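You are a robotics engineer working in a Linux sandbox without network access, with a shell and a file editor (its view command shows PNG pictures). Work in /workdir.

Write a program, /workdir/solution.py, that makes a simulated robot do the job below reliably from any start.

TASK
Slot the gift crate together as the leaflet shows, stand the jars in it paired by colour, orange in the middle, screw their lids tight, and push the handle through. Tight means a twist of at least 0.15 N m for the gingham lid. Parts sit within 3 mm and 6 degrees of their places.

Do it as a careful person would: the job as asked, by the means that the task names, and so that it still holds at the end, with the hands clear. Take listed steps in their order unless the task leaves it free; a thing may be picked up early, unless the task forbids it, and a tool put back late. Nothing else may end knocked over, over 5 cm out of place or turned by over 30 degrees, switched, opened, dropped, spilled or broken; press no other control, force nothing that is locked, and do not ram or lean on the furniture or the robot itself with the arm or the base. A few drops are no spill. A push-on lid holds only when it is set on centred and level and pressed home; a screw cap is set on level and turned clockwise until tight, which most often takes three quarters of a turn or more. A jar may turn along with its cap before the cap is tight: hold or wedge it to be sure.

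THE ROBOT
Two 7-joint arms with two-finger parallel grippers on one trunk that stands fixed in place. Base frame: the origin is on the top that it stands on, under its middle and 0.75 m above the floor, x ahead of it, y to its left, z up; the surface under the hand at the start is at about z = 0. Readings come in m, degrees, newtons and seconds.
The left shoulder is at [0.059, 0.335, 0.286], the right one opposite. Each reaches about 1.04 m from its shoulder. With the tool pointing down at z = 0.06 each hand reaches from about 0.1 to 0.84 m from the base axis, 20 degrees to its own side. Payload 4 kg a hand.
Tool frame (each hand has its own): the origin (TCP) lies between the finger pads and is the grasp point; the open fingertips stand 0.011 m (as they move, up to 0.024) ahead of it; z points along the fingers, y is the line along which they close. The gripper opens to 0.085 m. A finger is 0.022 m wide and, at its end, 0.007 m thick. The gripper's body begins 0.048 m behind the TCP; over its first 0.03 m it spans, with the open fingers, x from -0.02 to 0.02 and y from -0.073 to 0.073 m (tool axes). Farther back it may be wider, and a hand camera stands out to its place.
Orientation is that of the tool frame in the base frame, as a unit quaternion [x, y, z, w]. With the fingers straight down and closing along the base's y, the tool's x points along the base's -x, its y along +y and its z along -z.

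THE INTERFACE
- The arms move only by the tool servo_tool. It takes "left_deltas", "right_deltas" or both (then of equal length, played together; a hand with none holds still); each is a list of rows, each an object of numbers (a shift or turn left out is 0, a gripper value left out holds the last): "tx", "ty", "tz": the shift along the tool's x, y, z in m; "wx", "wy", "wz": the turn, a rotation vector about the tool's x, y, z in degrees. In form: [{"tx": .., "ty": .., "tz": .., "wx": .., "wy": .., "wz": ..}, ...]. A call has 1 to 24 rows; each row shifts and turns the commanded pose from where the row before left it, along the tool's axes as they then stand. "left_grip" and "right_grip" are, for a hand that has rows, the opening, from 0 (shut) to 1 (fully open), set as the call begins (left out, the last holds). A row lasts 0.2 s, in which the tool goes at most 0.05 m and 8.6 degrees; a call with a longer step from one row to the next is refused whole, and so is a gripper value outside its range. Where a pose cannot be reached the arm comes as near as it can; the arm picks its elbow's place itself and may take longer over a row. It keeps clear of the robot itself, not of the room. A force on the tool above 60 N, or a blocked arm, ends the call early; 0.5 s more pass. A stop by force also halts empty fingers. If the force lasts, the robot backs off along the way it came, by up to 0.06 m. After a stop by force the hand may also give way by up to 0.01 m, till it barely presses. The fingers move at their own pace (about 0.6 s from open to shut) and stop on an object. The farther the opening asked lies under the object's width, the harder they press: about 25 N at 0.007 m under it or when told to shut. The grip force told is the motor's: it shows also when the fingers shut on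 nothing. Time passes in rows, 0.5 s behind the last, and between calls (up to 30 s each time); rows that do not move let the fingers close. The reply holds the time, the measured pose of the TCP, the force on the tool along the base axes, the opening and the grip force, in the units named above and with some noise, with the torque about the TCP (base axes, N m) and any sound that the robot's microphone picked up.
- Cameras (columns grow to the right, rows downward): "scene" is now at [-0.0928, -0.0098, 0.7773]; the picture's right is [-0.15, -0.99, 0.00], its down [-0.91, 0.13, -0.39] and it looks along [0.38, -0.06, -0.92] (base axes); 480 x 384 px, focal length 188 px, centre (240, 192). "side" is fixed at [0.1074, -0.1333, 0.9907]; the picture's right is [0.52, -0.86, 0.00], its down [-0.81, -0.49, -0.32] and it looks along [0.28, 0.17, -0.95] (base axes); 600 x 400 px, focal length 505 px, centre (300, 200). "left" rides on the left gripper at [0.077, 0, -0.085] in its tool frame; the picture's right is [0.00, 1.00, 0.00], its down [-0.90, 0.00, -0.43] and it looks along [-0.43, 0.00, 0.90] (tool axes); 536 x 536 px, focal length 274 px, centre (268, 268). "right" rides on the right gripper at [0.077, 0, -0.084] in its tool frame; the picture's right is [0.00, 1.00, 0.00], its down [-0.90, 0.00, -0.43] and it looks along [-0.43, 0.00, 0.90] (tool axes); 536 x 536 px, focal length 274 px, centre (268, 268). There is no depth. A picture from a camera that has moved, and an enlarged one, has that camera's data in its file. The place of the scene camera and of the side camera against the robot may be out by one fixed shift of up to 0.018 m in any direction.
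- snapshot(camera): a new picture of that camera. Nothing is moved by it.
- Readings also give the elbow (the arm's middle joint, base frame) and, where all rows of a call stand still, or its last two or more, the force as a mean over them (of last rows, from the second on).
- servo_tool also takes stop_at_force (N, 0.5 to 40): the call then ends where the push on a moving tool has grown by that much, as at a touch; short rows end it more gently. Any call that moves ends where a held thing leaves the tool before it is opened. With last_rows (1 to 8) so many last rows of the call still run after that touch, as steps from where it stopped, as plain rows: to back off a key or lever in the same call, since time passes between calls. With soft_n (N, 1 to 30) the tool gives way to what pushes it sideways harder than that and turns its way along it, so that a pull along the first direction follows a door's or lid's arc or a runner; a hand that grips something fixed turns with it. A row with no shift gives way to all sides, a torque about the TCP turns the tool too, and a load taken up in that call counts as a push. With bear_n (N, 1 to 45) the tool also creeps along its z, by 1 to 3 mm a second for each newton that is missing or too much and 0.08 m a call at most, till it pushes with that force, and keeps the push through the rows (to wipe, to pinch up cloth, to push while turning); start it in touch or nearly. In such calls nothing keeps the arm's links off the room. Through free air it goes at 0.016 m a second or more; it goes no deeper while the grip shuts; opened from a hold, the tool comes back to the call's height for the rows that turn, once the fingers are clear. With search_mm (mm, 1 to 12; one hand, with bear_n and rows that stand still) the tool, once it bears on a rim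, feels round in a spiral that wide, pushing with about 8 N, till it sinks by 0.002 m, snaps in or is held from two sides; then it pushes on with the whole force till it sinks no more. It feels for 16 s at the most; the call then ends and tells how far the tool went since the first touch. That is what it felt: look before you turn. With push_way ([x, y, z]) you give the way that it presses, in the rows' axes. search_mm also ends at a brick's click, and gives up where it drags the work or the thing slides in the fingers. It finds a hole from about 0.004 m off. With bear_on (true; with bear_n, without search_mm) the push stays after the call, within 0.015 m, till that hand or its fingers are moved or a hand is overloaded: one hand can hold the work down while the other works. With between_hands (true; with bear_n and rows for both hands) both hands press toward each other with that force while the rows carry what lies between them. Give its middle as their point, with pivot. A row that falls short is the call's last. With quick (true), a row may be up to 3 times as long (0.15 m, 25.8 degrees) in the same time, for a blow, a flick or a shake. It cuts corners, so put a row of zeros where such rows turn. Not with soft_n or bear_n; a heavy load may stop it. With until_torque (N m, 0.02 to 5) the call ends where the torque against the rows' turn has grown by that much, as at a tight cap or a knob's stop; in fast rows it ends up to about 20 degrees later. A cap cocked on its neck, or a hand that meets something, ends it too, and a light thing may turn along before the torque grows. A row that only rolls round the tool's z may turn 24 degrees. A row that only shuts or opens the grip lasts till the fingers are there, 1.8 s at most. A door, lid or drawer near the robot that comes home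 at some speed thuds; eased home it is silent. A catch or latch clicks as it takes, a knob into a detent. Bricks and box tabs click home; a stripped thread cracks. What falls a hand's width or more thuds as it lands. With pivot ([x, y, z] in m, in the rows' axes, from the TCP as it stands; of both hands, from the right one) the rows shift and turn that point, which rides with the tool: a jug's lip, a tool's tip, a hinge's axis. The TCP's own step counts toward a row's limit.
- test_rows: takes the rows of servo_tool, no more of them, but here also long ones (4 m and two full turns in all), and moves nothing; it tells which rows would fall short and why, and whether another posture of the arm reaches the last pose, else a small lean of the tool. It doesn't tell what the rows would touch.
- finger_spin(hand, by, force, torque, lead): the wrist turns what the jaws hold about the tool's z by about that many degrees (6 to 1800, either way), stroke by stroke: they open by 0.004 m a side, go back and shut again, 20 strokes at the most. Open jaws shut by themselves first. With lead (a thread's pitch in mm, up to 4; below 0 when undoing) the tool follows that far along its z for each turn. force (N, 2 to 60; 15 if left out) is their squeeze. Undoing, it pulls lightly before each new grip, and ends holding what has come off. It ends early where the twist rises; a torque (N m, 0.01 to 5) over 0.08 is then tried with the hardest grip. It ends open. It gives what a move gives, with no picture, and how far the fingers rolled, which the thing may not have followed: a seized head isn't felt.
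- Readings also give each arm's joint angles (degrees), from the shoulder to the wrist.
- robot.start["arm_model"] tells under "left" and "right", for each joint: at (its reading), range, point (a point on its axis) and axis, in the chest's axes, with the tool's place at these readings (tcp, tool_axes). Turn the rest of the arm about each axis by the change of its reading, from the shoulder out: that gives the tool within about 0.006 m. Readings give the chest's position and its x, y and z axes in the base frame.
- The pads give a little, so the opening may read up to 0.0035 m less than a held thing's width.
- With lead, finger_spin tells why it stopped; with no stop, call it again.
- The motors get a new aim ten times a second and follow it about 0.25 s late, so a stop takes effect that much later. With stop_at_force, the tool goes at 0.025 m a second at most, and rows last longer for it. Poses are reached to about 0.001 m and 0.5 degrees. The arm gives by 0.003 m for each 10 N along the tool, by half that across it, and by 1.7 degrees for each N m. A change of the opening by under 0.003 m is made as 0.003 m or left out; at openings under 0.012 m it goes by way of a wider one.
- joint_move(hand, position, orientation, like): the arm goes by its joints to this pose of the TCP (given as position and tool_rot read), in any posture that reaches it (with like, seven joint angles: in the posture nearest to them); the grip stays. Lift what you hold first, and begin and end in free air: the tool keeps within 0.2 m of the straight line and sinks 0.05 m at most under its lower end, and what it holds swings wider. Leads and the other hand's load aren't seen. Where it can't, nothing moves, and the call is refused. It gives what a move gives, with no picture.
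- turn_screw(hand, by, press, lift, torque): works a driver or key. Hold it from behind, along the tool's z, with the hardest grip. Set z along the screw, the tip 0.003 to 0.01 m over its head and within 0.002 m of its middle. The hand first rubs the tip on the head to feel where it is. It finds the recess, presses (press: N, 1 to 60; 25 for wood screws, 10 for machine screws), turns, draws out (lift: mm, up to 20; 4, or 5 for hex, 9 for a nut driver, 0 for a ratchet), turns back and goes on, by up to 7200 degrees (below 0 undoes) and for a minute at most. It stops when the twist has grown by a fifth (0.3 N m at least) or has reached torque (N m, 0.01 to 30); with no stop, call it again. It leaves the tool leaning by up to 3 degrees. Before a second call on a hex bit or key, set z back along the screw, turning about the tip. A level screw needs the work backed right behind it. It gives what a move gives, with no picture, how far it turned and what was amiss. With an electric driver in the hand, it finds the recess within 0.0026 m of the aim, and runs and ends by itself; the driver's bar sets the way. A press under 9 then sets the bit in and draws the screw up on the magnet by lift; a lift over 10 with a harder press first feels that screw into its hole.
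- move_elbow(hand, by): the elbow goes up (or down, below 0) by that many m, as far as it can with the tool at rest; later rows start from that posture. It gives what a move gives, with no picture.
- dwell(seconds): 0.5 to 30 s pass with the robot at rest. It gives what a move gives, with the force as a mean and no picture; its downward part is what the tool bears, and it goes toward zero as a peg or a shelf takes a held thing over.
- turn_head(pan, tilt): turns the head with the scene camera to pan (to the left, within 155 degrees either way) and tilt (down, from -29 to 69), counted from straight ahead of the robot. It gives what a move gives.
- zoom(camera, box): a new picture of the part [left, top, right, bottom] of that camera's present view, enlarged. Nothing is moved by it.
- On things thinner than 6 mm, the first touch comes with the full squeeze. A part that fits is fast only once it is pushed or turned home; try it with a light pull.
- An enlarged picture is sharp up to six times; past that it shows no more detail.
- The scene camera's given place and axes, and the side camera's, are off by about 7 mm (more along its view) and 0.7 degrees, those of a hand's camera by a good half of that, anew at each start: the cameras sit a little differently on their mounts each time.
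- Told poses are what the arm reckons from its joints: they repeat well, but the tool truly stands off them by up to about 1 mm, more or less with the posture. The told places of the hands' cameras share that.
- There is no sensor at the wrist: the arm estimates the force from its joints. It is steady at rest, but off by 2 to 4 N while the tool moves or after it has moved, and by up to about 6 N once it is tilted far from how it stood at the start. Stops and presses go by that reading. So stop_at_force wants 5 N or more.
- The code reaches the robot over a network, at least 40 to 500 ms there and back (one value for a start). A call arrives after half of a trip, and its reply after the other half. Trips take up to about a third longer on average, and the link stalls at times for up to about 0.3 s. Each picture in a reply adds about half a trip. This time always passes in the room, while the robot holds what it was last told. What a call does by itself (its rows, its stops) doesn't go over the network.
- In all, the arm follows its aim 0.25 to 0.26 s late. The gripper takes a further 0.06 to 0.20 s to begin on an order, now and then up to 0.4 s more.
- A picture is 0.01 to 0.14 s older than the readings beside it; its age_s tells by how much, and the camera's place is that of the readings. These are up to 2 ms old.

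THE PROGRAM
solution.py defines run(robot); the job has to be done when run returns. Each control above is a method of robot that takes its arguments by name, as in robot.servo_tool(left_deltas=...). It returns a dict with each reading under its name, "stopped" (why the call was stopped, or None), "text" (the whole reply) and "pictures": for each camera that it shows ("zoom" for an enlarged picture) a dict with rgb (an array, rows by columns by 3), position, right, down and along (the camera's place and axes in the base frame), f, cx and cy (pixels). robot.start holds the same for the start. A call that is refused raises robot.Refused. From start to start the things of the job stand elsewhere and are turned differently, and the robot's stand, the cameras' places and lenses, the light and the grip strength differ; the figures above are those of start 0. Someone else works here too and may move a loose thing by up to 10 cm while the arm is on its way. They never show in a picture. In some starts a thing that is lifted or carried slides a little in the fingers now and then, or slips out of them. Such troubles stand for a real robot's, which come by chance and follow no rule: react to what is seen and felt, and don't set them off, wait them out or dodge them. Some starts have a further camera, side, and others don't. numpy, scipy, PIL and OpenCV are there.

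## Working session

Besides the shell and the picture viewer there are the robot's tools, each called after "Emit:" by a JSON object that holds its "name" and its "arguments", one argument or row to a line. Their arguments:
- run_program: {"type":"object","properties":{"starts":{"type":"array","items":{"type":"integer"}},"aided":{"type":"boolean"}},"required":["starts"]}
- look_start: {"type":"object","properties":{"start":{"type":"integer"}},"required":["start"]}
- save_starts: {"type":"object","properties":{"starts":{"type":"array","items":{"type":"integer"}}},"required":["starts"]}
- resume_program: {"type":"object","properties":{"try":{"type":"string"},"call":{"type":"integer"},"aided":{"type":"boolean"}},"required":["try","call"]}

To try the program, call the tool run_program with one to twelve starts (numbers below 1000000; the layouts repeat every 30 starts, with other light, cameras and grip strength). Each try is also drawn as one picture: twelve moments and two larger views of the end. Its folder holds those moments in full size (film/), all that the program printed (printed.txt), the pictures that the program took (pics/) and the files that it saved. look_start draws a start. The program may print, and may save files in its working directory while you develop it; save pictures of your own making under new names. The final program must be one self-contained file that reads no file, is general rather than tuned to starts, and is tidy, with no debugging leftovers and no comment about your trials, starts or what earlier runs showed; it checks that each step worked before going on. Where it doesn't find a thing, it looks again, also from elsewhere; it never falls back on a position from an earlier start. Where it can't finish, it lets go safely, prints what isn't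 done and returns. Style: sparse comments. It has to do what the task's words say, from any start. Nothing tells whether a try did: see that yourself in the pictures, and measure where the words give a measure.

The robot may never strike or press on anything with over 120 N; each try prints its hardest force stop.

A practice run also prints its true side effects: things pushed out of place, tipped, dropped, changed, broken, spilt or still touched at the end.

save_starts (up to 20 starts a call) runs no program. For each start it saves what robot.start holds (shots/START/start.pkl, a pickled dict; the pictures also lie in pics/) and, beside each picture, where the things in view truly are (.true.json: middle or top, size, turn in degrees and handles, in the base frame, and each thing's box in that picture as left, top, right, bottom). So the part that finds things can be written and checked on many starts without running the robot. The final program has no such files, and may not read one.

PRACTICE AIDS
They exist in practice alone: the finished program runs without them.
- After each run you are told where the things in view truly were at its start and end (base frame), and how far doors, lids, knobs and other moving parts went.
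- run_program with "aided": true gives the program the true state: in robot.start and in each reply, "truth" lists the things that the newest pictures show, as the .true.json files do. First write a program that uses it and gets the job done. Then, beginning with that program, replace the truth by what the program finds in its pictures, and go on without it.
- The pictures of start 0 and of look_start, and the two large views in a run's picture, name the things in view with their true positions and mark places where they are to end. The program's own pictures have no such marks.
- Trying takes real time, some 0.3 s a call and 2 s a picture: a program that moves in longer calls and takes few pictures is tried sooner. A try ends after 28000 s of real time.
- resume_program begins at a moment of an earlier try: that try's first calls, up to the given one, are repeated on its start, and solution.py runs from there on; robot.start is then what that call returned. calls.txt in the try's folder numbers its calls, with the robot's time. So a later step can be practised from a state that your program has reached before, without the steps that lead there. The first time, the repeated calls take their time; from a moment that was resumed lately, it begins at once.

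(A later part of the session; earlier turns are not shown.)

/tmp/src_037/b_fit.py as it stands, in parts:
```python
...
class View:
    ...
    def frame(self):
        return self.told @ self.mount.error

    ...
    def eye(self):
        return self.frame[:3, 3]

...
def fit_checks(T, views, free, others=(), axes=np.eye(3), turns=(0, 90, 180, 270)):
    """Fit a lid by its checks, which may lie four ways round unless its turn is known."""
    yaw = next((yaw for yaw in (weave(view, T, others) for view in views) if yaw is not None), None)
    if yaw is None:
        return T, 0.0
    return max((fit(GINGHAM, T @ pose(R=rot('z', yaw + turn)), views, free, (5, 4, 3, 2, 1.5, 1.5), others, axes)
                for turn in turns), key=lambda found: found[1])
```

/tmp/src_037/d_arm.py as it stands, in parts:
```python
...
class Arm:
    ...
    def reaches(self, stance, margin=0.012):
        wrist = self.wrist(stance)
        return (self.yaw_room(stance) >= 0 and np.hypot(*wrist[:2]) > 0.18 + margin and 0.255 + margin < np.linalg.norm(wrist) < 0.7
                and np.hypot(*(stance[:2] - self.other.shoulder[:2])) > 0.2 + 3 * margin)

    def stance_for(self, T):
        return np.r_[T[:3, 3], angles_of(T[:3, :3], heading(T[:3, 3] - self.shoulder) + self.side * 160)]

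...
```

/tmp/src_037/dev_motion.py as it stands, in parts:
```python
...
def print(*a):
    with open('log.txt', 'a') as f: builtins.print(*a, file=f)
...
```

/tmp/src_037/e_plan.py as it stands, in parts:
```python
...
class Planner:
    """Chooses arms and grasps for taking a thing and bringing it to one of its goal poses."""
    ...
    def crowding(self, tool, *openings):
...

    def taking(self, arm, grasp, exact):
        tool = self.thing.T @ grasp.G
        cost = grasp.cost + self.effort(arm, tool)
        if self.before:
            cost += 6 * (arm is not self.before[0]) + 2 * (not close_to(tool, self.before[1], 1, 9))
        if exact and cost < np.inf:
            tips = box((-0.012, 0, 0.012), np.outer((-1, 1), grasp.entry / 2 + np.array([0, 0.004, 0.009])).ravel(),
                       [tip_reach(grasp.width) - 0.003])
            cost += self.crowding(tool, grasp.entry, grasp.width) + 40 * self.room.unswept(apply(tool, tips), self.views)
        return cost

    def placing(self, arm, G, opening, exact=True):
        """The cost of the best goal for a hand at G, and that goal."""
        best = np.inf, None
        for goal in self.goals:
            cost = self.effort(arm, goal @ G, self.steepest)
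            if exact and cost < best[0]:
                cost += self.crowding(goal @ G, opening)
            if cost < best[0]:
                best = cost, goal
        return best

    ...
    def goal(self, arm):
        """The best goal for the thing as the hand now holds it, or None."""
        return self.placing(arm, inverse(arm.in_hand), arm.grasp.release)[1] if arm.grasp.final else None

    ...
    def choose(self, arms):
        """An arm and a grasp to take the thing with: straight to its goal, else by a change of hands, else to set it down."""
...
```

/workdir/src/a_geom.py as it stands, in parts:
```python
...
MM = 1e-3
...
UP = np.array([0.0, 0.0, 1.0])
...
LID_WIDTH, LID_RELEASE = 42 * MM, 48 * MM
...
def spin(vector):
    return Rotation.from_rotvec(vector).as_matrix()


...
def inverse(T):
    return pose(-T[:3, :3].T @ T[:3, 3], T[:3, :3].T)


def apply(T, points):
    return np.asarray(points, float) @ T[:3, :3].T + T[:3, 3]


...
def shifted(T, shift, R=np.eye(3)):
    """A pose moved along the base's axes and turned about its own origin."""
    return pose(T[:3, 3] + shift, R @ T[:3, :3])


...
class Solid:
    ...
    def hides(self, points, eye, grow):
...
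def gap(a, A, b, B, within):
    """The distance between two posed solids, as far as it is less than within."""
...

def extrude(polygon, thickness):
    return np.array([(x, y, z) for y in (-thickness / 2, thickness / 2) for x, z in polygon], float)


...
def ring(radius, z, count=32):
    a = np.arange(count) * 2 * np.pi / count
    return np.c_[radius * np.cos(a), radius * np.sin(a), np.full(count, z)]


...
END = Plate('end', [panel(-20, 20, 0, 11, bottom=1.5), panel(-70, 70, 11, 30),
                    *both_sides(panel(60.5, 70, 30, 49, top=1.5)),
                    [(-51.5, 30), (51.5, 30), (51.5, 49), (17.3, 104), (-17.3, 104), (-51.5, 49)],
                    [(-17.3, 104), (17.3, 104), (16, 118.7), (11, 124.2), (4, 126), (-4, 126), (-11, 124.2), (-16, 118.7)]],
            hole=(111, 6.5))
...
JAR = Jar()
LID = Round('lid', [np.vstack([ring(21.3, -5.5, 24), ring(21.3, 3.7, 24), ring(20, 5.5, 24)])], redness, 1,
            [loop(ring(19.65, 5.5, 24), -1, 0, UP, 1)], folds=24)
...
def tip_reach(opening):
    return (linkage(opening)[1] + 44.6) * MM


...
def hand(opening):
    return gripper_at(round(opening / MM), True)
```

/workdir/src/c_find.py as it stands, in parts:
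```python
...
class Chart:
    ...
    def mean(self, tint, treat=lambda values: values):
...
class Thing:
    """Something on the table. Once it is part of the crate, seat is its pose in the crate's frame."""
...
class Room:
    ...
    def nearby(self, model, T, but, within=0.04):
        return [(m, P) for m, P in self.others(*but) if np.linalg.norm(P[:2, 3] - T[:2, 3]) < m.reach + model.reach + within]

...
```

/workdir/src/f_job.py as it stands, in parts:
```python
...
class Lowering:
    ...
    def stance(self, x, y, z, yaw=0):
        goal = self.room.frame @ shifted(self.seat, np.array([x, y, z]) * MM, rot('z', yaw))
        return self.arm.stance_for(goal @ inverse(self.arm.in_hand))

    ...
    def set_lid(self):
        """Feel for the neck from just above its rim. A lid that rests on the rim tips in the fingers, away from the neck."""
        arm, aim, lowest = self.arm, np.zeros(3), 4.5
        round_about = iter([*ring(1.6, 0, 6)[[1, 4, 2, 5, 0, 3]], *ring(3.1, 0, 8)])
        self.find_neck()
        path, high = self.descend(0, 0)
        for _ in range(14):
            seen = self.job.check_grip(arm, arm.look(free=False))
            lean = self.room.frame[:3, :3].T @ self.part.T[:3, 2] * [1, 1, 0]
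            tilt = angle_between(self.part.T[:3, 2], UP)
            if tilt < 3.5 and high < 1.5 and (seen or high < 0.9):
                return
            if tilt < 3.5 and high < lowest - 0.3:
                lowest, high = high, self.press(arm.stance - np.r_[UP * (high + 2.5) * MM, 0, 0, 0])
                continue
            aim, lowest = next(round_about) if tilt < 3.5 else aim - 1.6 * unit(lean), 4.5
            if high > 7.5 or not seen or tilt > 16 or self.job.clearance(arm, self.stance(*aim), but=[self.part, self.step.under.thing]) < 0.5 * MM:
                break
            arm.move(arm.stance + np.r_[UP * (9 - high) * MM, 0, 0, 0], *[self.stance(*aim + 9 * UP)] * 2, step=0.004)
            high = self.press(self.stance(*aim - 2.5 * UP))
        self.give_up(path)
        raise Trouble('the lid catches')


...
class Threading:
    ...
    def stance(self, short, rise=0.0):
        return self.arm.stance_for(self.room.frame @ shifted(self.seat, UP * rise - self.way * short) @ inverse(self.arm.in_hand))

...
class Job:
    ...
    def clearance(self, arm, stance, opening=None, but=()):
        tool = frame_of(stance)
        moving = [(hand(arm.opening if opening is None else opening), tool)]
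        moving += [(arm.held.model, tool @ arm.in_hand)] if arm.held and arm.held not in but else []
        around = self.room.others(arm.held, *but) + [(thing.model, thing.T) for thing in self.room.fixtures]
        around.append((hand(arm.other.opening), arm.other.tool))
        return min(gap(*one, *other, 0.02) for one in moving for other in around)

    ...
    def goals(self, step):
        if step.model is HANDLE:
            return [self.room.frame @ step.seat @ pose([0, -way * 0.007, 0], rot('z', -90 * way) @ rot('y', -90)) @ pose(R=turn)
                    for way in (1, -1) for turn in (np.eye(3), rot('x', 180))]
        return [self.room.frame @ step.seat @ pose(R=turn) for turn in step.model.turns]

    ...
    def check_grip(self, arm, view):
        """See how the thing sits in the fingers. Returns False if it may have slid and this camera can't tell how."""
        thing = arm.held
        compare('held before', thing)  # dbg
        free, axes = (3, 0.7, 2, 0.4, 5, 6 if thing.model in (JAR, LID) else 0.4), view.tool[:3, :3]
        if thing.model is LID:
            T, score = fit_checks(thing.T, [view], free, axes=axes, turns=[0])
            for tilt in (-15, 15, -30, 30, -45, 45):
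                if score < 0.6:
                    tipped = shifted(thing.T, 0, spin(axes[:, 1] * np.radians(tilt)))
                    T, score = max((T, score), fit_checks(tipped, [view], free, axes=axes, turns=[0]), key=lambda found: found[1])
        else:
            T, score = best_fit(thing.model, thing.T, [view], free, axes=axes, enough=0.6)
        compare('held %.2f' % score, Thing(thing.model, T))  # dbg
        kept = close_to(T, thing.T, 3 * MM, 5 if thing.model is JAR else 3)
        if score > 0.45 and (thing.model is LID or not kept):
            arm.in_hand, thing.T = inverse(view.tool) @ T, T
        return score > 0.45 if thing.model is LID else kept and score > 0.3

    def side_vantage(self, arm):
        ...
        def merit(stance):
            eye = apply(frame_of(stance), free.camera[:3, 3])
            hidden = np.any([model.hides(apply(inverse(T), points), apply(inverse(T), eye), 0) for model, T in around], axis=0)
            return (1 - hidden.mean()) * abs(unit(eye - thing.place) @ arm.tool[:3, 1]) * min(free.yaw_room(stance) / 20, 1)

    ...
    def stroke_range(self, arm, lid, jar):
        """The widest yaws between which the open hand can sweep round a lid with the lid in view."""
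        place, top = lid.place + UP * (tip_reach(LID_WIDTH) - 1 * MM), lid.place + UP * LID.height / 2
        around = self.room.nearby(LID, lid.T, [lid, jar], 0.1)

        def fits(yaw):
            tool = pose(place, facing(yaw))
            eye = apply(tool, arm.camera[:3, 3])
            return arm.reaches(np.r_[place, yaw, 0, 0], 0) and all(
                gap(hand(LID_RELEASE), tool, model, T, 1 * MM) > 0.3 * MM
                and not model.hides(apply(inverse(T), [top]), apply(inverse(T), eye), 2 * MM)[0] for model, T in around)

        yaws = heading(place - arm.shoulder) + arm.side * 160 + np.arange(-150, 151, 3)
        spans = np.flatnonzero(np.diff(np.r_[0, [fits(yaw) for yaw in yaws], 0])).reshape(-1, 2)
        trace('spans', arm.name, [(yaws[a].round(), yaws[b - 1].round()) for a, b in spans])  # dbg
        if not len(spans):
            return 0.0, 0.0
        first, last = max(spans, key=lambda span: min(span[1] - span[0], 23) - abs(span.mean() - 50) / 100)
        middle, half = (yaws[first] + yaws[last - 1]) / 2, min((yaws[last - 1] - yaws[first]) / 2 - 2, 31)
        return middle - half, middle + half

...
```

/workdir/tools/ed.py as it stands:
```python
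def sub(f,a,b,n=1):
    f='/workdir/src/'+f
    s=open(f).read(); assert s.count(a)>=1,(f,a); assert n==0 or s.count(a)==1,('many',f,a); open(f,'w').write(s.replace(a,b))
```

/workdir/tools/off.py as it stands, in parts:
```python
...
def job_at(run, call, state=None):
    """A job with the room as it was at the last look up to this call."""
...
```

View /workdir/v/m.png

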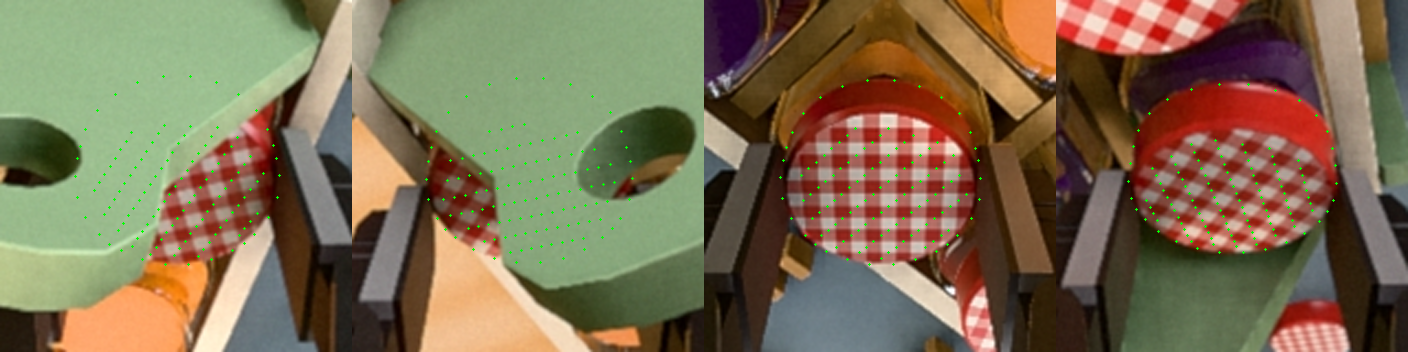

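```bash
cd /workdir && cat > tools/e1.py <<'EOF'
from ed import sub
F='f_job.py'
sub('a_geom.py','''def extrude(''','''def hidden(points, eye, around, grow=0.0):
    """Which points the solids round about hide from an eye."""
    return sum((solid.hides(apply(inverse(T), points), apply(inverse(T), eye), grow) for solid, T in around), np.zeros(len(points))) > 0


def extrude(''')
sub(F,"""            hidden = np.any([model.hides(apply(inverse(T), points), apply(inverse(T), eye), 0) for model, T in around], axis=0)
            return (1 - hidden.mean()) *""","""            return (1 - hidden(points, eye, around).mean()) *""")
sub(F,"""        place, top = lid.place + UP * (tip_reach(LID_WIDTH) - 1 * MM), lid.place + UP * LID.height / 2
""","""        place, top = lid.place + UP * (tip_reach(LID_WIDTH) - 1 * MM), lid.place + ring(4 * MM, LID.height / 2, 4)
""")
sub(F,"""            eye = apply(tool, arm.camera[:3, 3])
            return arm.reaches(np.r_[place, yaw, 0, 0], 0) and all(
                gap(hand(LID_RELEASE), tool, model, T, 1 * MM) > 0.3 * MM
                and not model.hides(apply(inverse(T), [top]), apply(inverse(T), eye), 2 * MM)[0] for model, T in around)
""","""            return (arm.reaches(np.r_[place, yaw, 0, 0], 0) and not hidden(top, apply(tool, arm.camera[:3, 3]), around).any()
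                    and all(gap(hand(LID_RELEASE), tool, model, T, 1 * MM) > 0.3 * MM for model, T in around))
""")
sub(F,"if high > 7.5 or not seen or tilt > 16 or self.job.clearance(arm, self.stance(*aim), but=[self.part, self.step.under.thing]) < 0.5 * MM:",
 "if high > 7.5 or tilt > 16 or self.job.clearance(arm, self.stance(*aim), but=[self.part, self.step.under.thing]) < 0.3 * MM:")
sub(F,"""            T, score = fit_checks(thing.T, [view], free, axes=axes, turns=[0])
            for tilt in (-15, 15, -30, 30, -45, 45):
                if score < 0.6:
                    tipped = shifted(thing.T, 0, spin(axes[:, 1] * np.radians(tilt)))
                    T, score = max((T, score), fit_checks(tipped, [view], free, axes=axes, turns=[0]), key=lambda found: found[1])
""","""            T, score, near = thing.T, 0.0, self.room.nearby(LID, thing.T, [thing])
            for tilt in (0, -15, 15, -30, 30, -45, 45):
                if score < 0.6:
                    tipped = shifted(thing.T, 0, spin(axes[:, 1] * np.radians(tilt)))
                    T, score = max((T, score), fit_checks(tipped, [view], free, near, axes, [0]), key=lambda found: found[1])
""")
E='e_plan.py'
sub(E,"""                cost += self.crowding(goal @ G, opening)
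""","""                cost += self.crowding(goal @ G, opening) + self.blindness(arm, goal, G)
""")
sub(E,"""    def taking(self, arm, grasp, exact):""",'''    def blindness(self, arm, goal, G):
        """A cost for setting a lid on where one of the crate's ends hides it from the hand's camera."""
        ends = [(END, other.T) for other in self.obstacles if other.model is END and self.thing.model is LID]
        return 10 * hidden(apply(goal, ring(0.01, 0.005, 6)), apply(goal @ G, arm.camera[:3, 3]), ends).mean()

    def taking(self, arm, grasp, exact):''')
EOF
cd tools && python3 e1.py && cd .. && python3 tools/build.py dev && cat > tools/t3.py <<'EOF'
from off import *
import time
for c in (396,474,555,617,689,768):
    job,vs=job_at('runs/038_start123',c+4); room=job.room
    step=job.steps[13+(396,474,555,617,689,768).index(c)]
    for t in [t for t in room.things if t.model is LID and t.seat is None][:2]:
        t0=time.time(); p=Planner(room,t,job.goals(step)); arm,g=p.choose(job.arms); goal=p.placing(arm,g.G,g.release)[1]
        print('   ',arm.stance_for(goal@g.G)[3:],p.blindness(arm,goal,g.G),time.time()-t0)
    lid=Thing(LID,room.frame@step.seat); jar=min([t for t in room.things if t.model is JAR],key=lambda t:np.linalg.norm(t.place-lid.place))
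    for a in job.arms: job.stroke_range(a,lid,jar)
EOF
python3 tools/t3.py | cut -c1-150
```

```text
2647 lines
plan direct lid 5.923 left [  0.2073  -0.1071   0.0285 135.9993   0.       0.    ] 0.056
    [105.1938  -0.1999  -0.1626] 0.0 3.1769700050354004
plan direct lid 40.95 right [   0.3613   -0.3298    0.0375 -180.0446   -0.        0.    ] 0.056
    [-254.8062   -0.1999   -0.1626] 0.0 4.346656560897827
spans left ((82 127) (262 268))
spans right ((-258 -234) (-96 -75))
plan direct lid 46.93 right [   0.3613   -0.3298    0.0375 -180.0446   -0.        0.    ] 0.056
    [-89.9864  -0.029    0.0833] 1.6666666666666665 4.342289447784424
plan direct lid 37.1 left [ 0.2894 -0.2721  0.0374 72.3768 -8.5776  2.7248] 0.056
    [60.0182 -7.8245  4.581 ] 0.0 4.3842878341674805
spans left ((55 97) (256 262))
spans right ((-103 -85))
plan direct lid 32.92 left [  0.2917  -0.2643   0.0375 102.4729  -0.      -0.    ] 0.056
    [225.0514   0.0236   0.0469] 0.0 4.5792927742004395
plan direct lid 42.29 right [   0.3614   -0.1695    0.0375 -149.8982    0.       -0.    ] 0.056
    [-134.9486    0.0236    0.0469] 0.0 5.596838712692261
spans left ((-37 263))
spans right ((-263 37))
plan direct lid 42.57 right [   0.3614   -0.1695    0.0375 -149.8982    0.       -0.    ] 0.056
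    [-224.812    -0.0654   -0.0376] 0.0 5.874197483062744
plan direct lid 16.74 right [   0.2486   -0.3373    0.0368 -175.4858   -1.4167   17.9442] 0.056
    [-119.8223  -15.6822    8.9131] 0.0 1.4271817207336426
spans left ((-43 107) (113 257))
spans right ((-257 -254) (-248 -113) (-107 -74) (-68 43))
plan direct lid 20.97 right [   0.2486   -0.3373    0.0368 -175.4858   -1.4167   17.9442] 0.056
    [-104.9528  -17.4997    4.5061] 0.0 1.4196224212646484
plan direct lid 44.26 right [  0.3615  -0.2498   0.0375 -74.968   -0.      -0.    ] 0.056
    [-104.9276   -0.1085   -0.1358] 0.0 4.486966848373413
spans left ((75 96) (234 258))
spans right ((-268 -265) (-127 -85))
plan direct lid 46.05 right [   0.3619   -0.2494    0.0375 -104.7778   -0.        0.    ] 0.056
    [-75.0026  -0.1529   0.014 ] 0.0 4.3354785442352295
spans left ((85 103))
spans right ((-262 -256) (-97 -55))
```

Emit:
{"name": "run_program", "arguments": {
  "starts": [130,132,134,135,136,137,138,139,140,141,142,143]
}}

```text
start 130: the program ran to its end; ended at 1892 s after 918 calls; force stops 0; side effects: none; picture: runs/039_start130/film.png
truly, at the start (base frame, m): crate end middle [0.348, 0.22, 0.072], turned -90.0 degrees; crate side middle [0.515, 0.27, 0.028], turned -90.0 degrees; short divider middle [0.455, 0.07, 0.024], turned -90.0 degrees; crate end middle [0.292, 0.22, 0.072], turned -90.0 degrees; crate side middle [0.463, 0.27, 0.028], turned -90.0 degrees; short divider middle [0.455, -0.07, 0.024], turned -90.0 degrees; long divider middle [0.381, 0.276, 0.024], turned -86.0 degrees; little cherry jam jar middle [0.506, -0.143, 0.035], turned 24.0 degrees; little cherry jam jar middle [0.437, -0.25, 0.035], turned -90.0 degrees; little apricot jam jar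 middle [0.535, -0.24, 0.035], turned 90.0 degrees; little apricot jam jar middle [0.437, -0.33, 0.035], turned -90.0 degrees; little grape jam jar middle [0.513, -0.33, 0.035], turned -90.0 degrees; little grape jam jar middle [0.437, -0.17, 0.035], turned -90.0 degrees; crate handle middle [0.515, 0.0, 0.023], turned 0.0 degrees; gingham lid middle [0.361, -0.17, 0.015], turned -90.0 degrees; gingham lid middle [0.189, -0.181, 0.006], turned -18.0 degrees
truly, at the end (base frame, m): crate end middle [0.34, -0.084, 0.073], turned 180.0 degrees; crate side middle [0.285, 0.001, 0.04], turned -90.0 degrees; short divider middle [0.34, 0.029, 0.036], turned -1.0 degrees; crate end middle [0.341, 0.084, 0.073], turned 180.0 degrees; crate side middle [0.397, 0.001, 0.04], turned -90.0 degrees; short divider middle [0.341, -0.027, 0.036], turned 177.0 degrees; long divider middle [0.341, 0.001, 0.036], turned -89.0 degrees; little cherry jam jar middle [0.313, 0.057, 0.047], turned 0.0 degrees; little cherry jam jar middle [0.37, 0.057, 0.047], turned -89.0 degrees; little apricot jam jar middle [0.368, 0.001, 0.047], turned 92.0 degrees; little apricot jam jar middle [0.313, 0.002, 0.047], turned 178.0 degrees; little grape jam jar middle [0.37, -0.055, 0.047], turned 1.0 degrees; little grape jam jar middle [0.313, -0.055, 0.047], turned -89.0 degrees; crate handle middle [0.34, 0.001, 0.12], turned 0.0 degrees; gingham lid middle [0.368, 0.001, 0.071], turned 3.0 degrees; gingham lid middle [0.313, -0.055, 0.071], turned 136.0 degrees
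The crate is packed.

start 132: the program ran to its end; ended at 1592 s after 970 calls; force stops 0; side effects: none; picture: runs/039_start132/film.png
truly, at the start (base frame, m): crate end middle [0.348, 0.22, 0.072], turned -90.0 degrees; crate side middle [0.515, 0.27, 0.028], turned -90.0 degrees; short divider middle [0.455, 0.07, 0.024], turned -90.0 degrees; crate end middle [0.292, 0.22, 0.072], turned -90.0 degrees; crate side middle [0.463, 0.27, 0.028], turned -90.0 degrees; short divider middle [0.568, -0.074, 0.004], turned -92.0 degrees; long divider middle [0.408, 0.27, 0.024], turned -90.0 degrees; little cherry jam jar middle [0.513, -0.17, 0.035], turned -90.0 degrees; little cherry jam jar middle [0.427, -0.261, 0.035], turned 131.0 degrees; little apricot jam jar middle [0.505, -0.234, 0.035], turned -91.0 degrees; little apricot jam jar middle [0.437, -0.33, 0.035], turned -90.0 degrees; little grape jam jar middle [0.513, -0.33, 0.035], turned -90.0 degrees; little grape jam jar middle [0.439, -0.184, 0.035], turned 95.0 degrees; crate handle middle [0.515, 0.0, 0.023], turned 0.0 degrees; gingham lid middle [0.361, -0.17, 0.015], turned -90.0 degrees; gingham lid middle [0.18, -0.108, 0.006], turned 108.0 degrees
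truly, at the end (base frame, m): crate end middle [0.34, -0.084, 0.073], turned 0.0 degrees; crate side middle [0.284, 0.0, 0.04], turned -90.0 degrees; short divider middle [0.34, -0.028, 0.036], turned 179.0 degrees; crate end middle [0.34, 0.084, 0.073], turned 180.0 degrees; crate side middle [0.396, 0.0, 0.04], turned -90.0 degrees; short divider middle [0.34, 0.028, 0.036], turned 2.0 degrees; long divider middle [0.34, 0.0, 0.036], turned -89.0 degrees; little cherry jam jar middle [0.311, 0.057, 0.047], turned 0.0 degrees; little cherry jam jar middle [0.369, 0.057, 0.047], turned 90.0 degrees; little apricot jam jar middle [0.369, 0.002, 0.047], turned 3.0 degrees; little apricot jam jar middle [0.313, 0.001, 0.047], turned 90.0 degrees; little grape jam jar middle [0.37, -0.055, 0.047], turned 0.0 degrees; little grape jam jar middle [0.311, -0.056, 0.047], turned 90.0 degrees; crate handle middle [0.34, 0.0, 0.12], turned -1.0 degrees; gingham lid middle [0.311, -0.056, 0.071], turned 106.0 degrees; gingham lid middle [0.369, 0.057, 0.071], turned -106.0 degrees
grape lid: the lid was not gripped
Not done: cherry lid

start 134: the program ran to its end; ended at 1738 s after 950 calls; force stops 0; side effects: none; picture: runs/039_start134/film.png
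truly, at the start (base frame, m): crate end middle [0.248, 0.22, 0.072], turned -90.0 degrees; crate side middle [0.415, 0.27, 0.028], turned -90.0 degrees; short divider middle [0.355, 0.07, 0.024], turned -90.0 degrees; crate end middle [0.192, 0.22, 0.072], turned -90.0 degrees; crate side middle [0.363, 0.27, 0.028], turned -90.0 degrees; short divider middle [0.355, -0.07, 0.024], turned -90.0 degrees; long divider middle [0.308, 0.27, 0.024], turned -90.0 degrees; little cherry jam jar middle [0.413, -0.17, 0.035], turned -90.0 degrees; little cherry jam jar middle [0.337, -0.25, 0.035], turned -90.0 degrees; little apricot jam jar middle [0.413, -0.25, 0.035], turned -90.0 degrees; little apricot jam jar middle [0.337, -0.33, 0.035], turned -90.0 degrees; little grape jam jar middle [0.496, -0.323, 0.026], turned 175.0 degrees; little grape jam jar middle [0.337, -0.17, 0.035], turned -90.0 degrees; crate handle middle [0.415, 0.0, 0.023], turned 0.0 degrees; gingham lid middle [0.261, -0.17, 0.015], turned -90.0 degrees; gingham lid middle [0.177, -0.183, 0.015], turned -58.0 degrees
truly, at the end (base frame, m): crate end middle [0.238, -0.084, 0.073], turned 179.0 degrees; crate side middle [0.296, -0.001, 0.04], turned -91.0 degrees; short divider middle [0.24, -0.027, 0.036], turned -2.0 degrees; crate end middle [0.241, 0.084, 0.073], turned 179.0 degrees; crate side middle [0.183, 0.001, 0.04], turned -91.0 degrees; short divider middle [0.24, 0.028, 0.036], turned 179.0 degrees; long divider middle [0.24, 0.0, 0.036], turned 90.0 degrees; little cherry jam jar middle [0.212, 0.057, 0.047], turned 178.0 degrees; little cherry jam jar middle [0.27, 0.056, 0.047], turned -90.0 degrees; little apricot jam jar middle [0.213, 0.001, 0.047], turned -3.0 degrees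; little apricot jam jar middle [0.268, 0.001, 0.047], turned -89.0 degrees; little grape jam jar middle [0.268, -0.056, 0.047], turned -91.0 degrees; little grape jam jar middle [0.209, -0.055, 0.047], turned -90.0 degrees; crate handle middle [0.239, -0.001, 0.12], turned -1.0 degrees; gingham lid middle [0.213, 0.001, 0.071], turned 163.0 degrees; gingham lid middle [0.27, 0.056, 0.071], turned 45.0 degrees
cherry lid: the left arm was stopped: stopped in row 18 (left hand): the held thing left the tool; the commanded pose is now the measured one
The crate is packed.

start 135: the program ran to its end; ended at 1608 s after 996 calls; force stops 0; side effects: none; picture: runs/039_start135/film.png
truly, at the start (base frame, m): crate end middle [0.348, 0.22, 0.072], turned -90.0 degrees; crate side middle [0.515, 0.27, 0.028], turned -90.0 degrees; short divider middle [0.222, 0.167, 0.021], turned 173.0 degrees; crate end middle [0.292, 0.22, 0.072], turned -90.0 degrees; crate side middle [0.463, 0.27, 0.028], turned -90.0 degrees; short divider middle [0.455, -0.07, 0.024], turned -90.0 degrees; long divider middle [0.408, 0.27, 0.024], turned -90.0 degrees; little cherry jam jar middle [0.513, -0.17, 0.035], turned -90.0 degrees; little cherry jam jar middle [0.437, -0.25, 0.035], turned -90.0 degrees; little apricot jam jar middle [0.533, -0.267, 0.035], turned 85.0 degrees; little apricot jam jar middle [0.437, -0.33, 0.035], turned -90.0 degrees; little grape jam jar middle [0.513, -0.33, 0.035], turned -90.0 degrees; little grape jam jar middle [0.437, -0.17, 0.035], turned -90.0 degrees; crate handle middle [0.515, 0.0, 0.023], turned 0.0 degrees; gingham lid middle [0.361, -0.17, 0.015], turned -90.0 degrees; gingham lid middle [0.175, -0.1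, 0.006], turned -16.0 degrees
truly, at the end (base frame, m): crate end middle [0.34, -0.082, 0.073], turned 180.0 degrees; crate side middle [0.284, 0.001, 0.04], turned -90.0 degrees; short divider middle [0.341, 0.029, 0.036], turned -180.0 degrees; crate end middle [0.34, 0.084, 0.073], turned 180.0 degrees; crate side middle [0.396, 0.0, 0.04], turned -90.0 degrees; short divider middle [0.341, -0.027, 0.036], turned 179.0 degrees; long divider middle [0.34, 0.001, 0.036], turned -89.0 degrees; little cherry jam jar middle [0.311, 0.057, 0.047], turned -90.0 degrees; little cherry jam jar middle [0.37, 0.056, 0.047], turned -89.0 degrees; little apricot jam jar middle [0.368, 0.002, 0.047], turned -177.0 degrees; little apricot jam jar middle [0.313, 0.001, 0.047], turned -91.0 degrees; little grape jam jar middle [0.369, -0.055, 0.047], turned 0.0 degrees; little grape jam jar middle [0.311, -0.054, 0.047], turned -90.0 degrees; crate handle middle [0.34, 0.0, 0.12], turned -53.0 degrees; gingham lid middle [0.368, 0.002, 0.071], turned 19.0 degrees; gingham lid middle [0.369, -0.055, 0.071], turned 135.0 degrees
end: the left arm was stopped: stopped in row 8 (left hand): the held thing left the tool; the commanded pose is now the measured one
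The crate is packed.

start 136: the program ran to its end; ended at 1966 s after 1010 calls; force stops 0; side effects: none; picture: runs/039_start136/film.png
truly, at the start (base frame, m): crate end middle [0.348, 0.22, 0.072], turned -90.0 degrees; crate side middle [0.515, 0.27, 0.028], turned -90.0 degrees; short divider middle [0.455, 0.07, 0.024], turned -90.0 degrees; crate end middle [0.292, 0.22, 0.072], turned -90.0 degrees; crate side middle [0.463, 0.27, 0.028], turned -90.0 degrees; short divider middle [0.455, -0.07, 0.024], turned -90.0 degrees; long divider middle [0.491, 0.27, 0.024], turned 89.0 degrees; little cherry jam jar middle [0.513, -0.17, 0.035], turned -90.0 degrees; little cherry jam jar middle [0.437, -0.25, 0.035], turned -90.0 degrees; little apricot jam jar middle [0.513, -0.25, 0.035], turned -90.0 degrees; little apricot jam jar middle [0.437, -0.33, 0.035], turned -90.0 degrees; little grape jam jar middle [0.529, -0.339, 0.035], turned 0.0 degrees; little grape jam jar middle [0.437, -0.17, 0.035], turned -90.0 degrees; crate handle middle [0.515, 0.0, 0.023], turned 0.0 degrees; gingham lid middle [0.376, -0.175, 0.015], turned 85.0 degrees; gingham lid middle [0.163, -0.117, 0.006], turned -45.0 degrees
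truly, at the end (base frame, m): crate end middle [0.339, -0.084, 0.073], turned -180.0 degrees; crate side middle [0.396, 0.0, 0.04], turned -90.0 degrees; short divider middle [0.34, -0.027, 0.036], turned 178.0 degrees; crate end middle [0.34, 0.084, 0.073], turned -179.0 degrees; crate side middle [0.283, -0.001, 0.04], turned -90.0 degrees; short divider middle [0.34, 0.029, 0.036], turned 180.0 degrees; long divider middle [0.34, 0.001, 0.036], turned -89.0 degrees; little cherry jam jar middle [0.31, 0.056, 0.047], turned 180.0 degrees; little cherry jam jar middle [0.369, 0.057, 0.047], turned -90.0 degrees; little apricot jam jar middle [0.367, 0.002, 0.047], turned -88.0 degrees; little apricot jam jar middle [0.312, 0.001, 0.047], turned -90.0 degrees; little grape jam jar middle [0.369, -0.056, 0.047], turned 91.0 degrees; little grape jam jar middle [0.311, -0.056, 0.047], turned -90.0 degrees; crate handle middle [0.339, -0.001, 0.12], turned 0.0 degrees; gingham lid middle [0.367, 0.002, 0.071], turned -86.0 degrees; gingham lid middle [0.369, -0.056, 0.071], turned 167.0 degrees
end: the left arm was stopped: stopped in row 3 (left hand): the held thing left the tool; the commanded pose is now the measured one
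side: the side was set down for a new grip
cherry jar: the jar was not gripped
cherry lid: the cherry lid was not seen well enough
The crate is packed.

start 137: the program ran to its end; ended at 1691 s after 1025 calls; force stops 0; side effects: none; picture: runs/039_start137/film.png
truly, at the start (base frame, m): crate end middle [0.348, 0.22, 0.072], turned -90.0 degrees; crate side middle [0.515, 0.27, 0.028], turned -90.0 degrees; short divider middle [0.175, 0.14, 0.015], turned 10.0 degrees; crate end middle [0.292, 0.22, 0.072], turned -90.0 degrees; crate side middle [0.463, 0.27, 0.028], turned -90.0 degrees; short divider middle [0.455, -0.07, 0.024], turned -90.0 degrees; long divider middle [0.408, 0.27, 0.024], turned -90.0 degrees; little cherry jam jar middle [0.513, -0.17, 0.035], turned -90.0 degrees; little cherry jam jar middle [0.444, -0.242, 0.035], turned -33.0 degrees; little apricot jam jar middle [0.513, -0.25, 0.035], turned -90.0 degrees; little apricot jam jar middle [0.437, -0.33, 0.035], turned -90.0 degrees; little grape jam jar middle [0.513, -0.33, 0.035], turned -90.0 degrees; little grape jam jar middle [0.437, -0.17, 0.035], turned -90.0 degrees; crate handle middle [0.515, 0.0, 0.023], turned 0.0 degrees; gingham lid middle [0.35, -0.147, 0.015], turned -53.0 degrees; gingham lid middle [0.246, -0.143, 0.013], turned -95.0 degrees
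truly, at the end (base frame, m): crate end middle [0.34, -0.084, 0.073], turned 0.0 degrees; crate side middle [0.284, 0.0, 0.04], turned -90.0 degrees; short divider middle [0.339, 0.028, 0.036], turned 179.0 degrees; crate end middle [0.341, 0.084, 0.073], turned 180.0 degrees; crate side middle [0.396, 0.0, 0.04], turned -90.0 degrees; short divider middle [0.341, -0.027, 0.036], turned 178.0 degrees; long divider middle [0.34, 0.0, 0.036], turned 92.0 degrees; little cherry jam jar middle [0.312, 0.056, 0.047], turned -89.0 degrees; little cherry jam jar middle [0.369, 0.056, 0.047], turned 90.0 degrees; little apricot jam jar middle [0.368, 0.001, 0.047], turned -178.0 degrees; little apricot jam jar middle [0.313, 0.002, 0.047], turned -91.0 degrees; little grape jam jar middle [0.369, -0.056, 0.047], turned -1.0 degrees; little grape jam jar middle [0.312, -0.055, 0.047], turned -88.0 degrees; crate handle middle [0.34, 0.0, 0.12], turned 0.0 degrees; gingham lid middle [0.312, 0.056, 0.071], turned 165.0 degrees; gingham lid middle [0.313, 0.002, 0.071], turned 119.0 degrees
grape lid: the grape lid is not where it was
grape lid: the lid was set down for a new grip
The crate is packed.

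start 138: the program ran to its end; ended at 1655 s after 958 calls; force stops 0; side effects: none; picture: runs/039_start138/film.png
truly, at the start (base frame, m): crate end middle [0.348, 0.22, 0.072], turned -90.0 degrees; crate side middle [0.515, 0.27, 0.028], turned -90.0 degrees; short divider middle [0.455, 0.07, 0.024], turned -90.0 degrees; crate end middle [0.292, 0.22, 0.072], turned -90.0 degrees; crate side middle [0.463, 0.27, 0.028], turned -90.0 degrees; short divider middle [0.455, -0.07, 0.024], turned -90.0 degrees; long divider middle [0.408, 0.27, 0.024], turned -90.0 degrees; little cherry jam jar middle [0.503, -0.188, 0.035], turned 172.0 degrees; little cherry jam jar middle [0.437, -0.25, 0.035], turned -90.0 degrees; little apricot jam jar middle [0.534, -0.25, 0.035], turned 4.0 degrees; little apricot jam jar middle [0.437, -0.33, 0.035], turned -90.0 degrees; little grape jam jar middle [0.513, -0.33, 0.035], turned -90.0 degrees; little grape jam jar middle [0.437, -0.17, 0.035], turned -90.0 degrees; crate handle middle [0.515, 0.0, 0.023], turned 0.0 degrees; gingham lid middle [0.373, -0.159, 0.015], turned -51.0 degrees; gingham lid middle [0.266, -0.147, 0.015], turned 134.0 degrees
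truly, at the end (base frame, m): crate end middle [0.338, -0.082, 0.073], turned -1.0 degrees; crate side middle [0.284, 0.001, 0.04], turned -91.0 degrees; short divider middle [0.34, 0.028, 0.036], turned 179.0 degrees; crate end middle [0.341, 0.084, 0.073], turned 179.0 degrees; crate side middle [0.396, -0.001, 0.04], turned -91.0 degrees; short divider middle [0.34, -0.028, 0.036], turned 178.0 degrees; long divider middle [0.34, 0.0, 0.036], turned -90.0 degrees; little cherry jam jar middle [0.37, 0.055, 0.047], turned -89.0 degrees; little cherry jam jar middle [0.312, 0.057, 0.047], turned -90.0 degrees; little apricot jam jar middle [0.368, 0.001, 0.047], turned 1.0 degrees; little apricot jam jar middle [0.313, 0.002, 0.047], turned -91.0 degrees; little grape jam jar middle [0.368, -0.057, 0.047], turned -1.0 degrees; little grape jam jar middle [0.312, -0.056, 0.047], turned -91.0 degrees; crate handle middle [0.34, 0.0, 0.12], turned -27.0 degrees; gingham lid middle [0.312, 0.057, 0.071], turned 162.0 degrees; gingham lid middle [0.37, 0.055, 0.071], turned -44.0 degrees
cherry lid: the lid was not gripped
grape lid: the lid was set down for a new grip
The crate is packed.

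start 139: the program ran to its end; ended at 1836 s after 1019 calls; force stops 0; side effects: none; picture: runs/039_start139/film.png
truly, at the start (base frame, m): crate end middle [0.348, 0.22, 0.072], turned -90.0 degrees; crate side middle [0.515, 0.27, 0.028], turned -90.0 degrees; short divider middle [0.565, 0.172, 0.008], turned 90.0 degrees; crate end middle [0.292, 0.22, 0.072], turned -90.0 degrees; crate side middle [0.463, 0.27, 0.028], turned -90.0 degrees; short divider middle [0.46, -0.056, 0.024], turned -131.0 degrees; long divider middle [0.408, 0.27, 0.024], turned -90.0 degrees; little cherry jam jar middle [0.532, -0.181, 0.035], turned -119.0 degrees; little cherry jam jar middle [0.476, -0.264, 0.035], turned 34.0 degrees; little apricot jam jar middle [0.611, -0.316, 0.026], turned 110.0 degrees; little apricot jam jar middle [0.437, -0.33, 0.035], turned -90.0 degrees; little grape jam jar middle [0.513, -0.33, 0.035], turned -90.0 degrees; little grape jam jar middle [0.437, -0.17, 0.035], turned -90.0 degrees; crate handle middle [0.515, 0.0, 0.023], turned 0.0 degrees; gingham lid middle [0.361, -0.17, 0.015], turned -90.0 degrees; gingham lid middle [0.293, -0.185, 0.015], turned -2.0 degrees
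truly, at the end (base frame, m): crate end middle [0.338, -0.085, 0.073], turned 0.0 degrees; crate side middle [0.282, -0.001, 0.04], turned -90.0 degrees; short divider middle [0.338, 0.027, 0.036], turned 1.0 degrees; crate end middle [0.339, 0.083, 0.073], turned 180.0 degrees; crate side middle [0.395, -0.001, 0.04], turned -90.0 degrees; short divider middle [0.339, -0.029, 0.036], turned -1.0 degrees; long divider middle [0.338, -0.001, 0.036], turned -89.0 degrees; little cherry jam jar middle [0.31, 0.056, 0.047], turned -90.0 degrees; little cherry jam jar middle [0.368, 0.055, 0.047], turned 1.0 degrees; little apricot jam jar middle [0.368, 0.002, 0.047], turned -178.0 degrees; little apricot jam jar middle [0.311, 0.001, 0.047], turned -180.0 degrees; little grape jam jar middle [0.368, -0.057, 0.047], turned 1.0 degrees; little grape jam jar middle [0.309, -0.056, 0.047], turned -88.0 degrees; crate handle middle [0.338, 0.0, 0.12], turned -19.0 degrees; gingham lid middle [0.311, 0.001, 0.071], turned -164.0 degrees; gingham lid middle [0.31, 0.056, 0.071], turned 165.0 degrees
apricot jar: the jar was not gripped
The crate is packed.

start 140: the program ran to its end; ended at 1665 s after 1036 calls; force stops 0; side effects: none; picture: runs/039_start140/film.png
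truly, at the start (base frame, m): crate end middle [0.348, 0.22, 0.072], turned -90.0 degrees; crate side middle [0.515, 0.27, 0.028], turned -90.0 degrees; short divider middle [0.202, 0.121, 0.015], turned 86.0 degrees; crate end middle [0.292, 0.22, 0.072], turned -90.0 degrees; crate side middle [0.463, 0.27, 0.028], turned -90.0 degrees; short divider middle [0.455, -0.07, 0.024], turned -90.0 degrees; long divider middle [0.408, 0.27, 0.024], turned -90.0 degrees; little cherry jam jar middle [0.529, -0.175, 0.035], turned 37.0 degrees; little cherry jam jar middle [0.437, -0.25, 0.035], turned -90.0 degrees; little apricot jam jar middle [0.5, -0.253, 0.035], turned -25.0 degrees; little apricot jam jar middle [0.437, -0.33, 0.035], turned -90.0 degrees; little grape jam jar middle [0.64, -0.323, 0.026], turned -41.0 degrees; little grape jam jar middle [0.437, -0.17, 0.035], turned -90.0 degrees; crate handle middle [0.515, 0.0, 0.023], turned 0.0 degrees; gingham lid middle [0.363, -0.185, 0.015], turned 10.0 degrees; gingham lid middle [0.201, -0.124, 0.006], turned -170.0 degrees
truly, at the end (base frame, m): crate end middle [0.335, -0.084, 0.073], turned 178.0 degrees; crate side middle [0.282, 0.002, 0.04], turned -92.0 degrees; short divider middle [0.34, 0.029, 0.036], turned 178.0 degrees; crate end middle [0.342, 0.084, 0.073], turned 178.0 degrees; crate side middle [0.395, -0.002, 0.04], turned -92.0 degrees; short divider middle [0.338, -0.027, 0.036], turned 175.0 degrees; long divider middle [0.339, 0.0, 0.036], turned -92.0 degrees; little cherry jam jar middle [0.313, 0.057, 0.047], turned 88.0 degrees; little cherry jam jar middle [0.37, 0.056, 0.047], turned -2.0 degrees; little apricot jam jar middle [0.367, 0.001, 0.047], turned -91.0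 degrees; little apricot jam jar middle [0.311, 0.003, 0.047], turned -4.0 degrees; little grape jam jar middle [0.366, -0.059, 0.047], turned 86.0 degrees; little grape jam jar middle [0.307, -0.055, 0.047], turned -92.0 degrees; crate handle middle [0.339, -0.001, 0.12], turned -2.0 degrees; gingham lid middle [0.366, -0.059, 0.071], turned -34.0 degrees; gingham lid middle [0.307, -0.055, 0.071], turned -17.0 degrees
apricot jar: the jar was not gripped
grape jar: the right arm was stopped: stopped in row 3 (right hand): the held thing left the tool; the commanded pose is now the measured one
The crate is packed.

start 141: the program ran to its end; ended at 1519 s after 937 calls; force stops 0; side effects: none; picture: runs/039_start141/film.png
truly, at the start (base frame, m): crate end middle [0.348, 0.22, 0.072], turned -90.0 degrees; crate side middle [0.515, 0.27, 0.028], turned -90.0 degrees; short divider middle [0.49, 0.135, 0.024], turned -16.0 degrees; crate end middle [0.292, 0.22, 0.072], turned -90.0 degrees; crate side middle [0.463, 0.27, 0.028], turned -90.0 degrees; short divider middle [0.455, -0.07, 0.024], turned -90.0 degrees; long divider middle [0.437, 0.272, 0.024], turned 90.0 degrees; little cherry jam jar middle [0.513, -0.17, 0.035], turned -90.0 degrees; little cherry jam jar middle [0.437, -0.25, 0.035], turned -90.0 degrees; little apricot jam jar middle [0.513, -0.25, 0.035], turned -90.0 degrees; little apricot jam jar middle [0.437, -0.33, 0.035], turned -90.0 degrees; little grape jam jar middle [0.513, -0.33, 0.035], turned -90.0 degrees; little grape jam jar middle [0.433, -0.187, 0.035], turned -9.0 degrees; crate handle middle [0.515, 0.0, 0.023], turned 0.0 degrees; gingham lid middle [0.355, -0.147, 0.015], turned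 104.0 degrees; gingham lid middle [0.289, -0.199, 0.015], turned -6.0 degrees
truly, at the end (base frame, m): crate end middle [0.34, -0.084, 0.073], turned 180.0 degrees; crate side middle [0.285, 0.001, 0.04], turned -91.0 degrees; short divider middle [0.342, 0.029, 0.036], turned -1.0 degrees; crate end middle [0.343, 0.084, 0.073], turned 180.0 degrees; crate side middle [0.397, 0.0, 0.04], turned -91.0 degrees; short divider middle [0.341, -0.027, 0.036], turned 178.0 degrees; long divider middle [0.341, 0.001, 0.036], turned 90.0 degrees; little cherry jam jar middle [0.314, 0.057, 0.047], turned -93.0 degrees; little cherry jam jar middle [0.371, 0.056, 0.047], turned -88.0 degrees; little apricot jam jar middle [0.37, 0.001, 0.047], turned 2.0 degrees; little apricot jam jar middle [0.314, 0.002, 0.047], turned -92.0 degrees; little grape jam jar middle [0.369, -0.057, 0.047], turned 1.0 degrees; little grape jam jar middle [0.313, -0.056, 0.047], turned 89.0 degrees; crate handle middle [0.341, -0.001, 0.12], turned -1.0 degrees; gingham lid middle [0.314, 0.057, 0.071], turned -63.0 degrees; gingham lid middle [0.37, 0.001, 0.071], turned 139.0 degrees
The crate is packed.

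start 142: the program ran to its end; ended at 1747 s after 978 calls; force stops 0; side effects: none; picture: runs/039_start142/film.png
truly, at the start (base frame, m): crate end middle [0.348, 0.22, 0.072], turned -90.0 degrees; crate side middle [0.515, 0.27, 0.028], turned -90.0 degrees; short divider middle [0.455, 0.07, 0.024], turned -90.0 degrees; crate end middle [0.292, 0.22, 0.072], turned -90.0 degrees; crate side middle [0.463, 0.27, 0.028], turned -90.0 degrees; short divider middle [0.455, -0.07, 0.024], turned -90.0 degrees; long divider middle [0.237, 0.246, 0.015], turned 86.0 degrees; little cherry jam jar middle [0.513, -0.17, 0.035], turned -90.0 degrees; little cherry jam jar middle [0.437, -0.25, 0.035], turned -90.0 degrees; little apricot jam jar middle [0.513, -0.25, 0.035], turned -90.0 degrees; little apricot jam jar middle [0.427, -0.312, 0.035], turned 90.0 degrees; little grape jam jar middle [0.603, -0.328, 0.026], turned -75.0 degrees; little grape jam jar middle [0.437, -0.17, 0.035], turned -90.0 degrees; crate handle middle [0.515, 0.0, 0.023], turned 0.0 degrees; gingham lid middle [0.361, -0.17, 0.015], turned -90.0 degrees; gingham lid middle [0.286, -0.17, 0.015], turned -90.0 degrees
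truly, at the end (base frame, m): crate end middle [0.34, -0.084, 0.073], turned 180.0 degrees; crate side middle [0.284, 0.001, 0.04], turned -90.0 degrees; short divider middle [0.34, 0.029, 0.036], turned -1.0 degrees; crate end middle [0.34, 0.084, 0.073], turned 180.0 degrees; crate side middle [0.396, 0.0, 0.04], turned -90.0 degrees; short divider middle [0.341, -0.027, 0.036], turned 178.0 degrees; long divider middle [0.34, 0.001, 0.036], turned 91.0 degrees; little cherry jam jar middle [0.312, 0.057, 0.047], turned -92.0 degrees; little cherry jam jar middle [0.369, 0.057, 0.047], turned -90.0 degrees; little apricot jam jar middle [0.369, 0.002, 0.047], turned -90.0 degrees; little apricot jam jar middle [0.313, 0.002, 0.047], turned -180.0 degrees; little grape jam jar middle [0.369, -0.055, 0.047], turned 0.0 degrees; little grape jam jar middle [0.313, -0.055, 0.047], turned -89.0 degrees; crate handle middle [0.34, 0.0, 0.12], turned -1.0 degrees; gingham lid middle [0.313, 0.002, 0.071], turned 76.0 degrees; gingham lid middle [0.369, 0.002, 0.071], turned 121.0 degrees
grape lid: the lid was set down for a new grip
The crate is packed.

start 143: the program ran to its end; ended at 1556 s after 941 calls; force stops 0; side effects: none; picture: runs/039_start143/film.png
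truly, at the start (base frame, m): crate end middle [0.348, 0.22, 0.072], turned -90.0 degrees; crate side middle [0.515, 0.27, 0.028], turned -90.0 degrees; short divider middle [0.224, 0.134, 0.021], turned 159.0 degrees; crate end middle [0.292, 0.22, 0.072], turned -90.0 degrees; crate side middle [0.463, 0.27, 0.028], turned -90.0 degrees; short divider middle [0.455, -0.07, 0.024], turned -90.0 degrees; long divider middle [0.434, 0.232, 0.024], turned -88.0 degrees; little cherry jam jar middle [0.513, -0.17, 0.035], turned -90.0 degrees; little cherry jam jar middle [0.437, -0.25, 0.035], turned -90.0 degrees; little apricot jam jar middle [0.513, -0.25, 0.035], turned -90.0 degrees; little apricot jam jar middle [0.437, -0.33, 0.035], turned -90.0 degrees; little grape jam jar middle [0.513, -0.33, 0.035], turned -90.0 degrees; little grape jam jar middle [0.437, -0.17, 0.035], turned -90.0 degrees; crate handle middle [0.515, 0.0, 0.023], turned 0.0 degrees; gingham lid middle [0.36, -0.148, 0.015], turned 148.0 degrees; gingham lid middle [0.191, -0.05, 0.006], turned -26.0 degrees
truly, at the end (base frame, m): crate end middle [0.341, -0.082, 0.073], turned 0.0 degrees; crate side middle [0.285, 0.001, 0.04], turned -90.0 degrees; short divider middle [0.34, 0.029, 0.036], turned 179.0 degrees; crate end middle [0.341, 0.084, 0.073], turned 180.0 degrees; crate side middle [0.396, 0.001, 0.04], turned -90.0 degrees; short divider middle [0.341, -0.027, 0.036], turned 178.0 degrees; long divider middle [0.34, 0.001, 0.036], turned -89.0 degrees; little cherry jam jar middle [0.311, 0.057, 0.047], turned 0.0 degrees; little cherry jam jar middle [0.37, 0.057, 0.047], turned -88.0 degrees; little apricot jam jar middle [0.369, 0.001, 0.047], turned -89.0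 degrees; little apricot jam jar middle [0.313, 0.001, 0.047], turned -2.0 degrees; little grape jam jar middle [0.369, -0.056, 0.047], turned 0.0 degrees; little grape jam jar middle [0.312, -0.055, 0.047], turned -88.0 degrees; crate handle middle [0.341, 0.001, 0.12], turned -17.0 degrees; gingham lid middle [0.312, -0.055, 0.071], turned 2.0 degrees; gingham lid middle [0.37, 0.057, 0.071], turned -134.0 degrees
The crate is packed.
```

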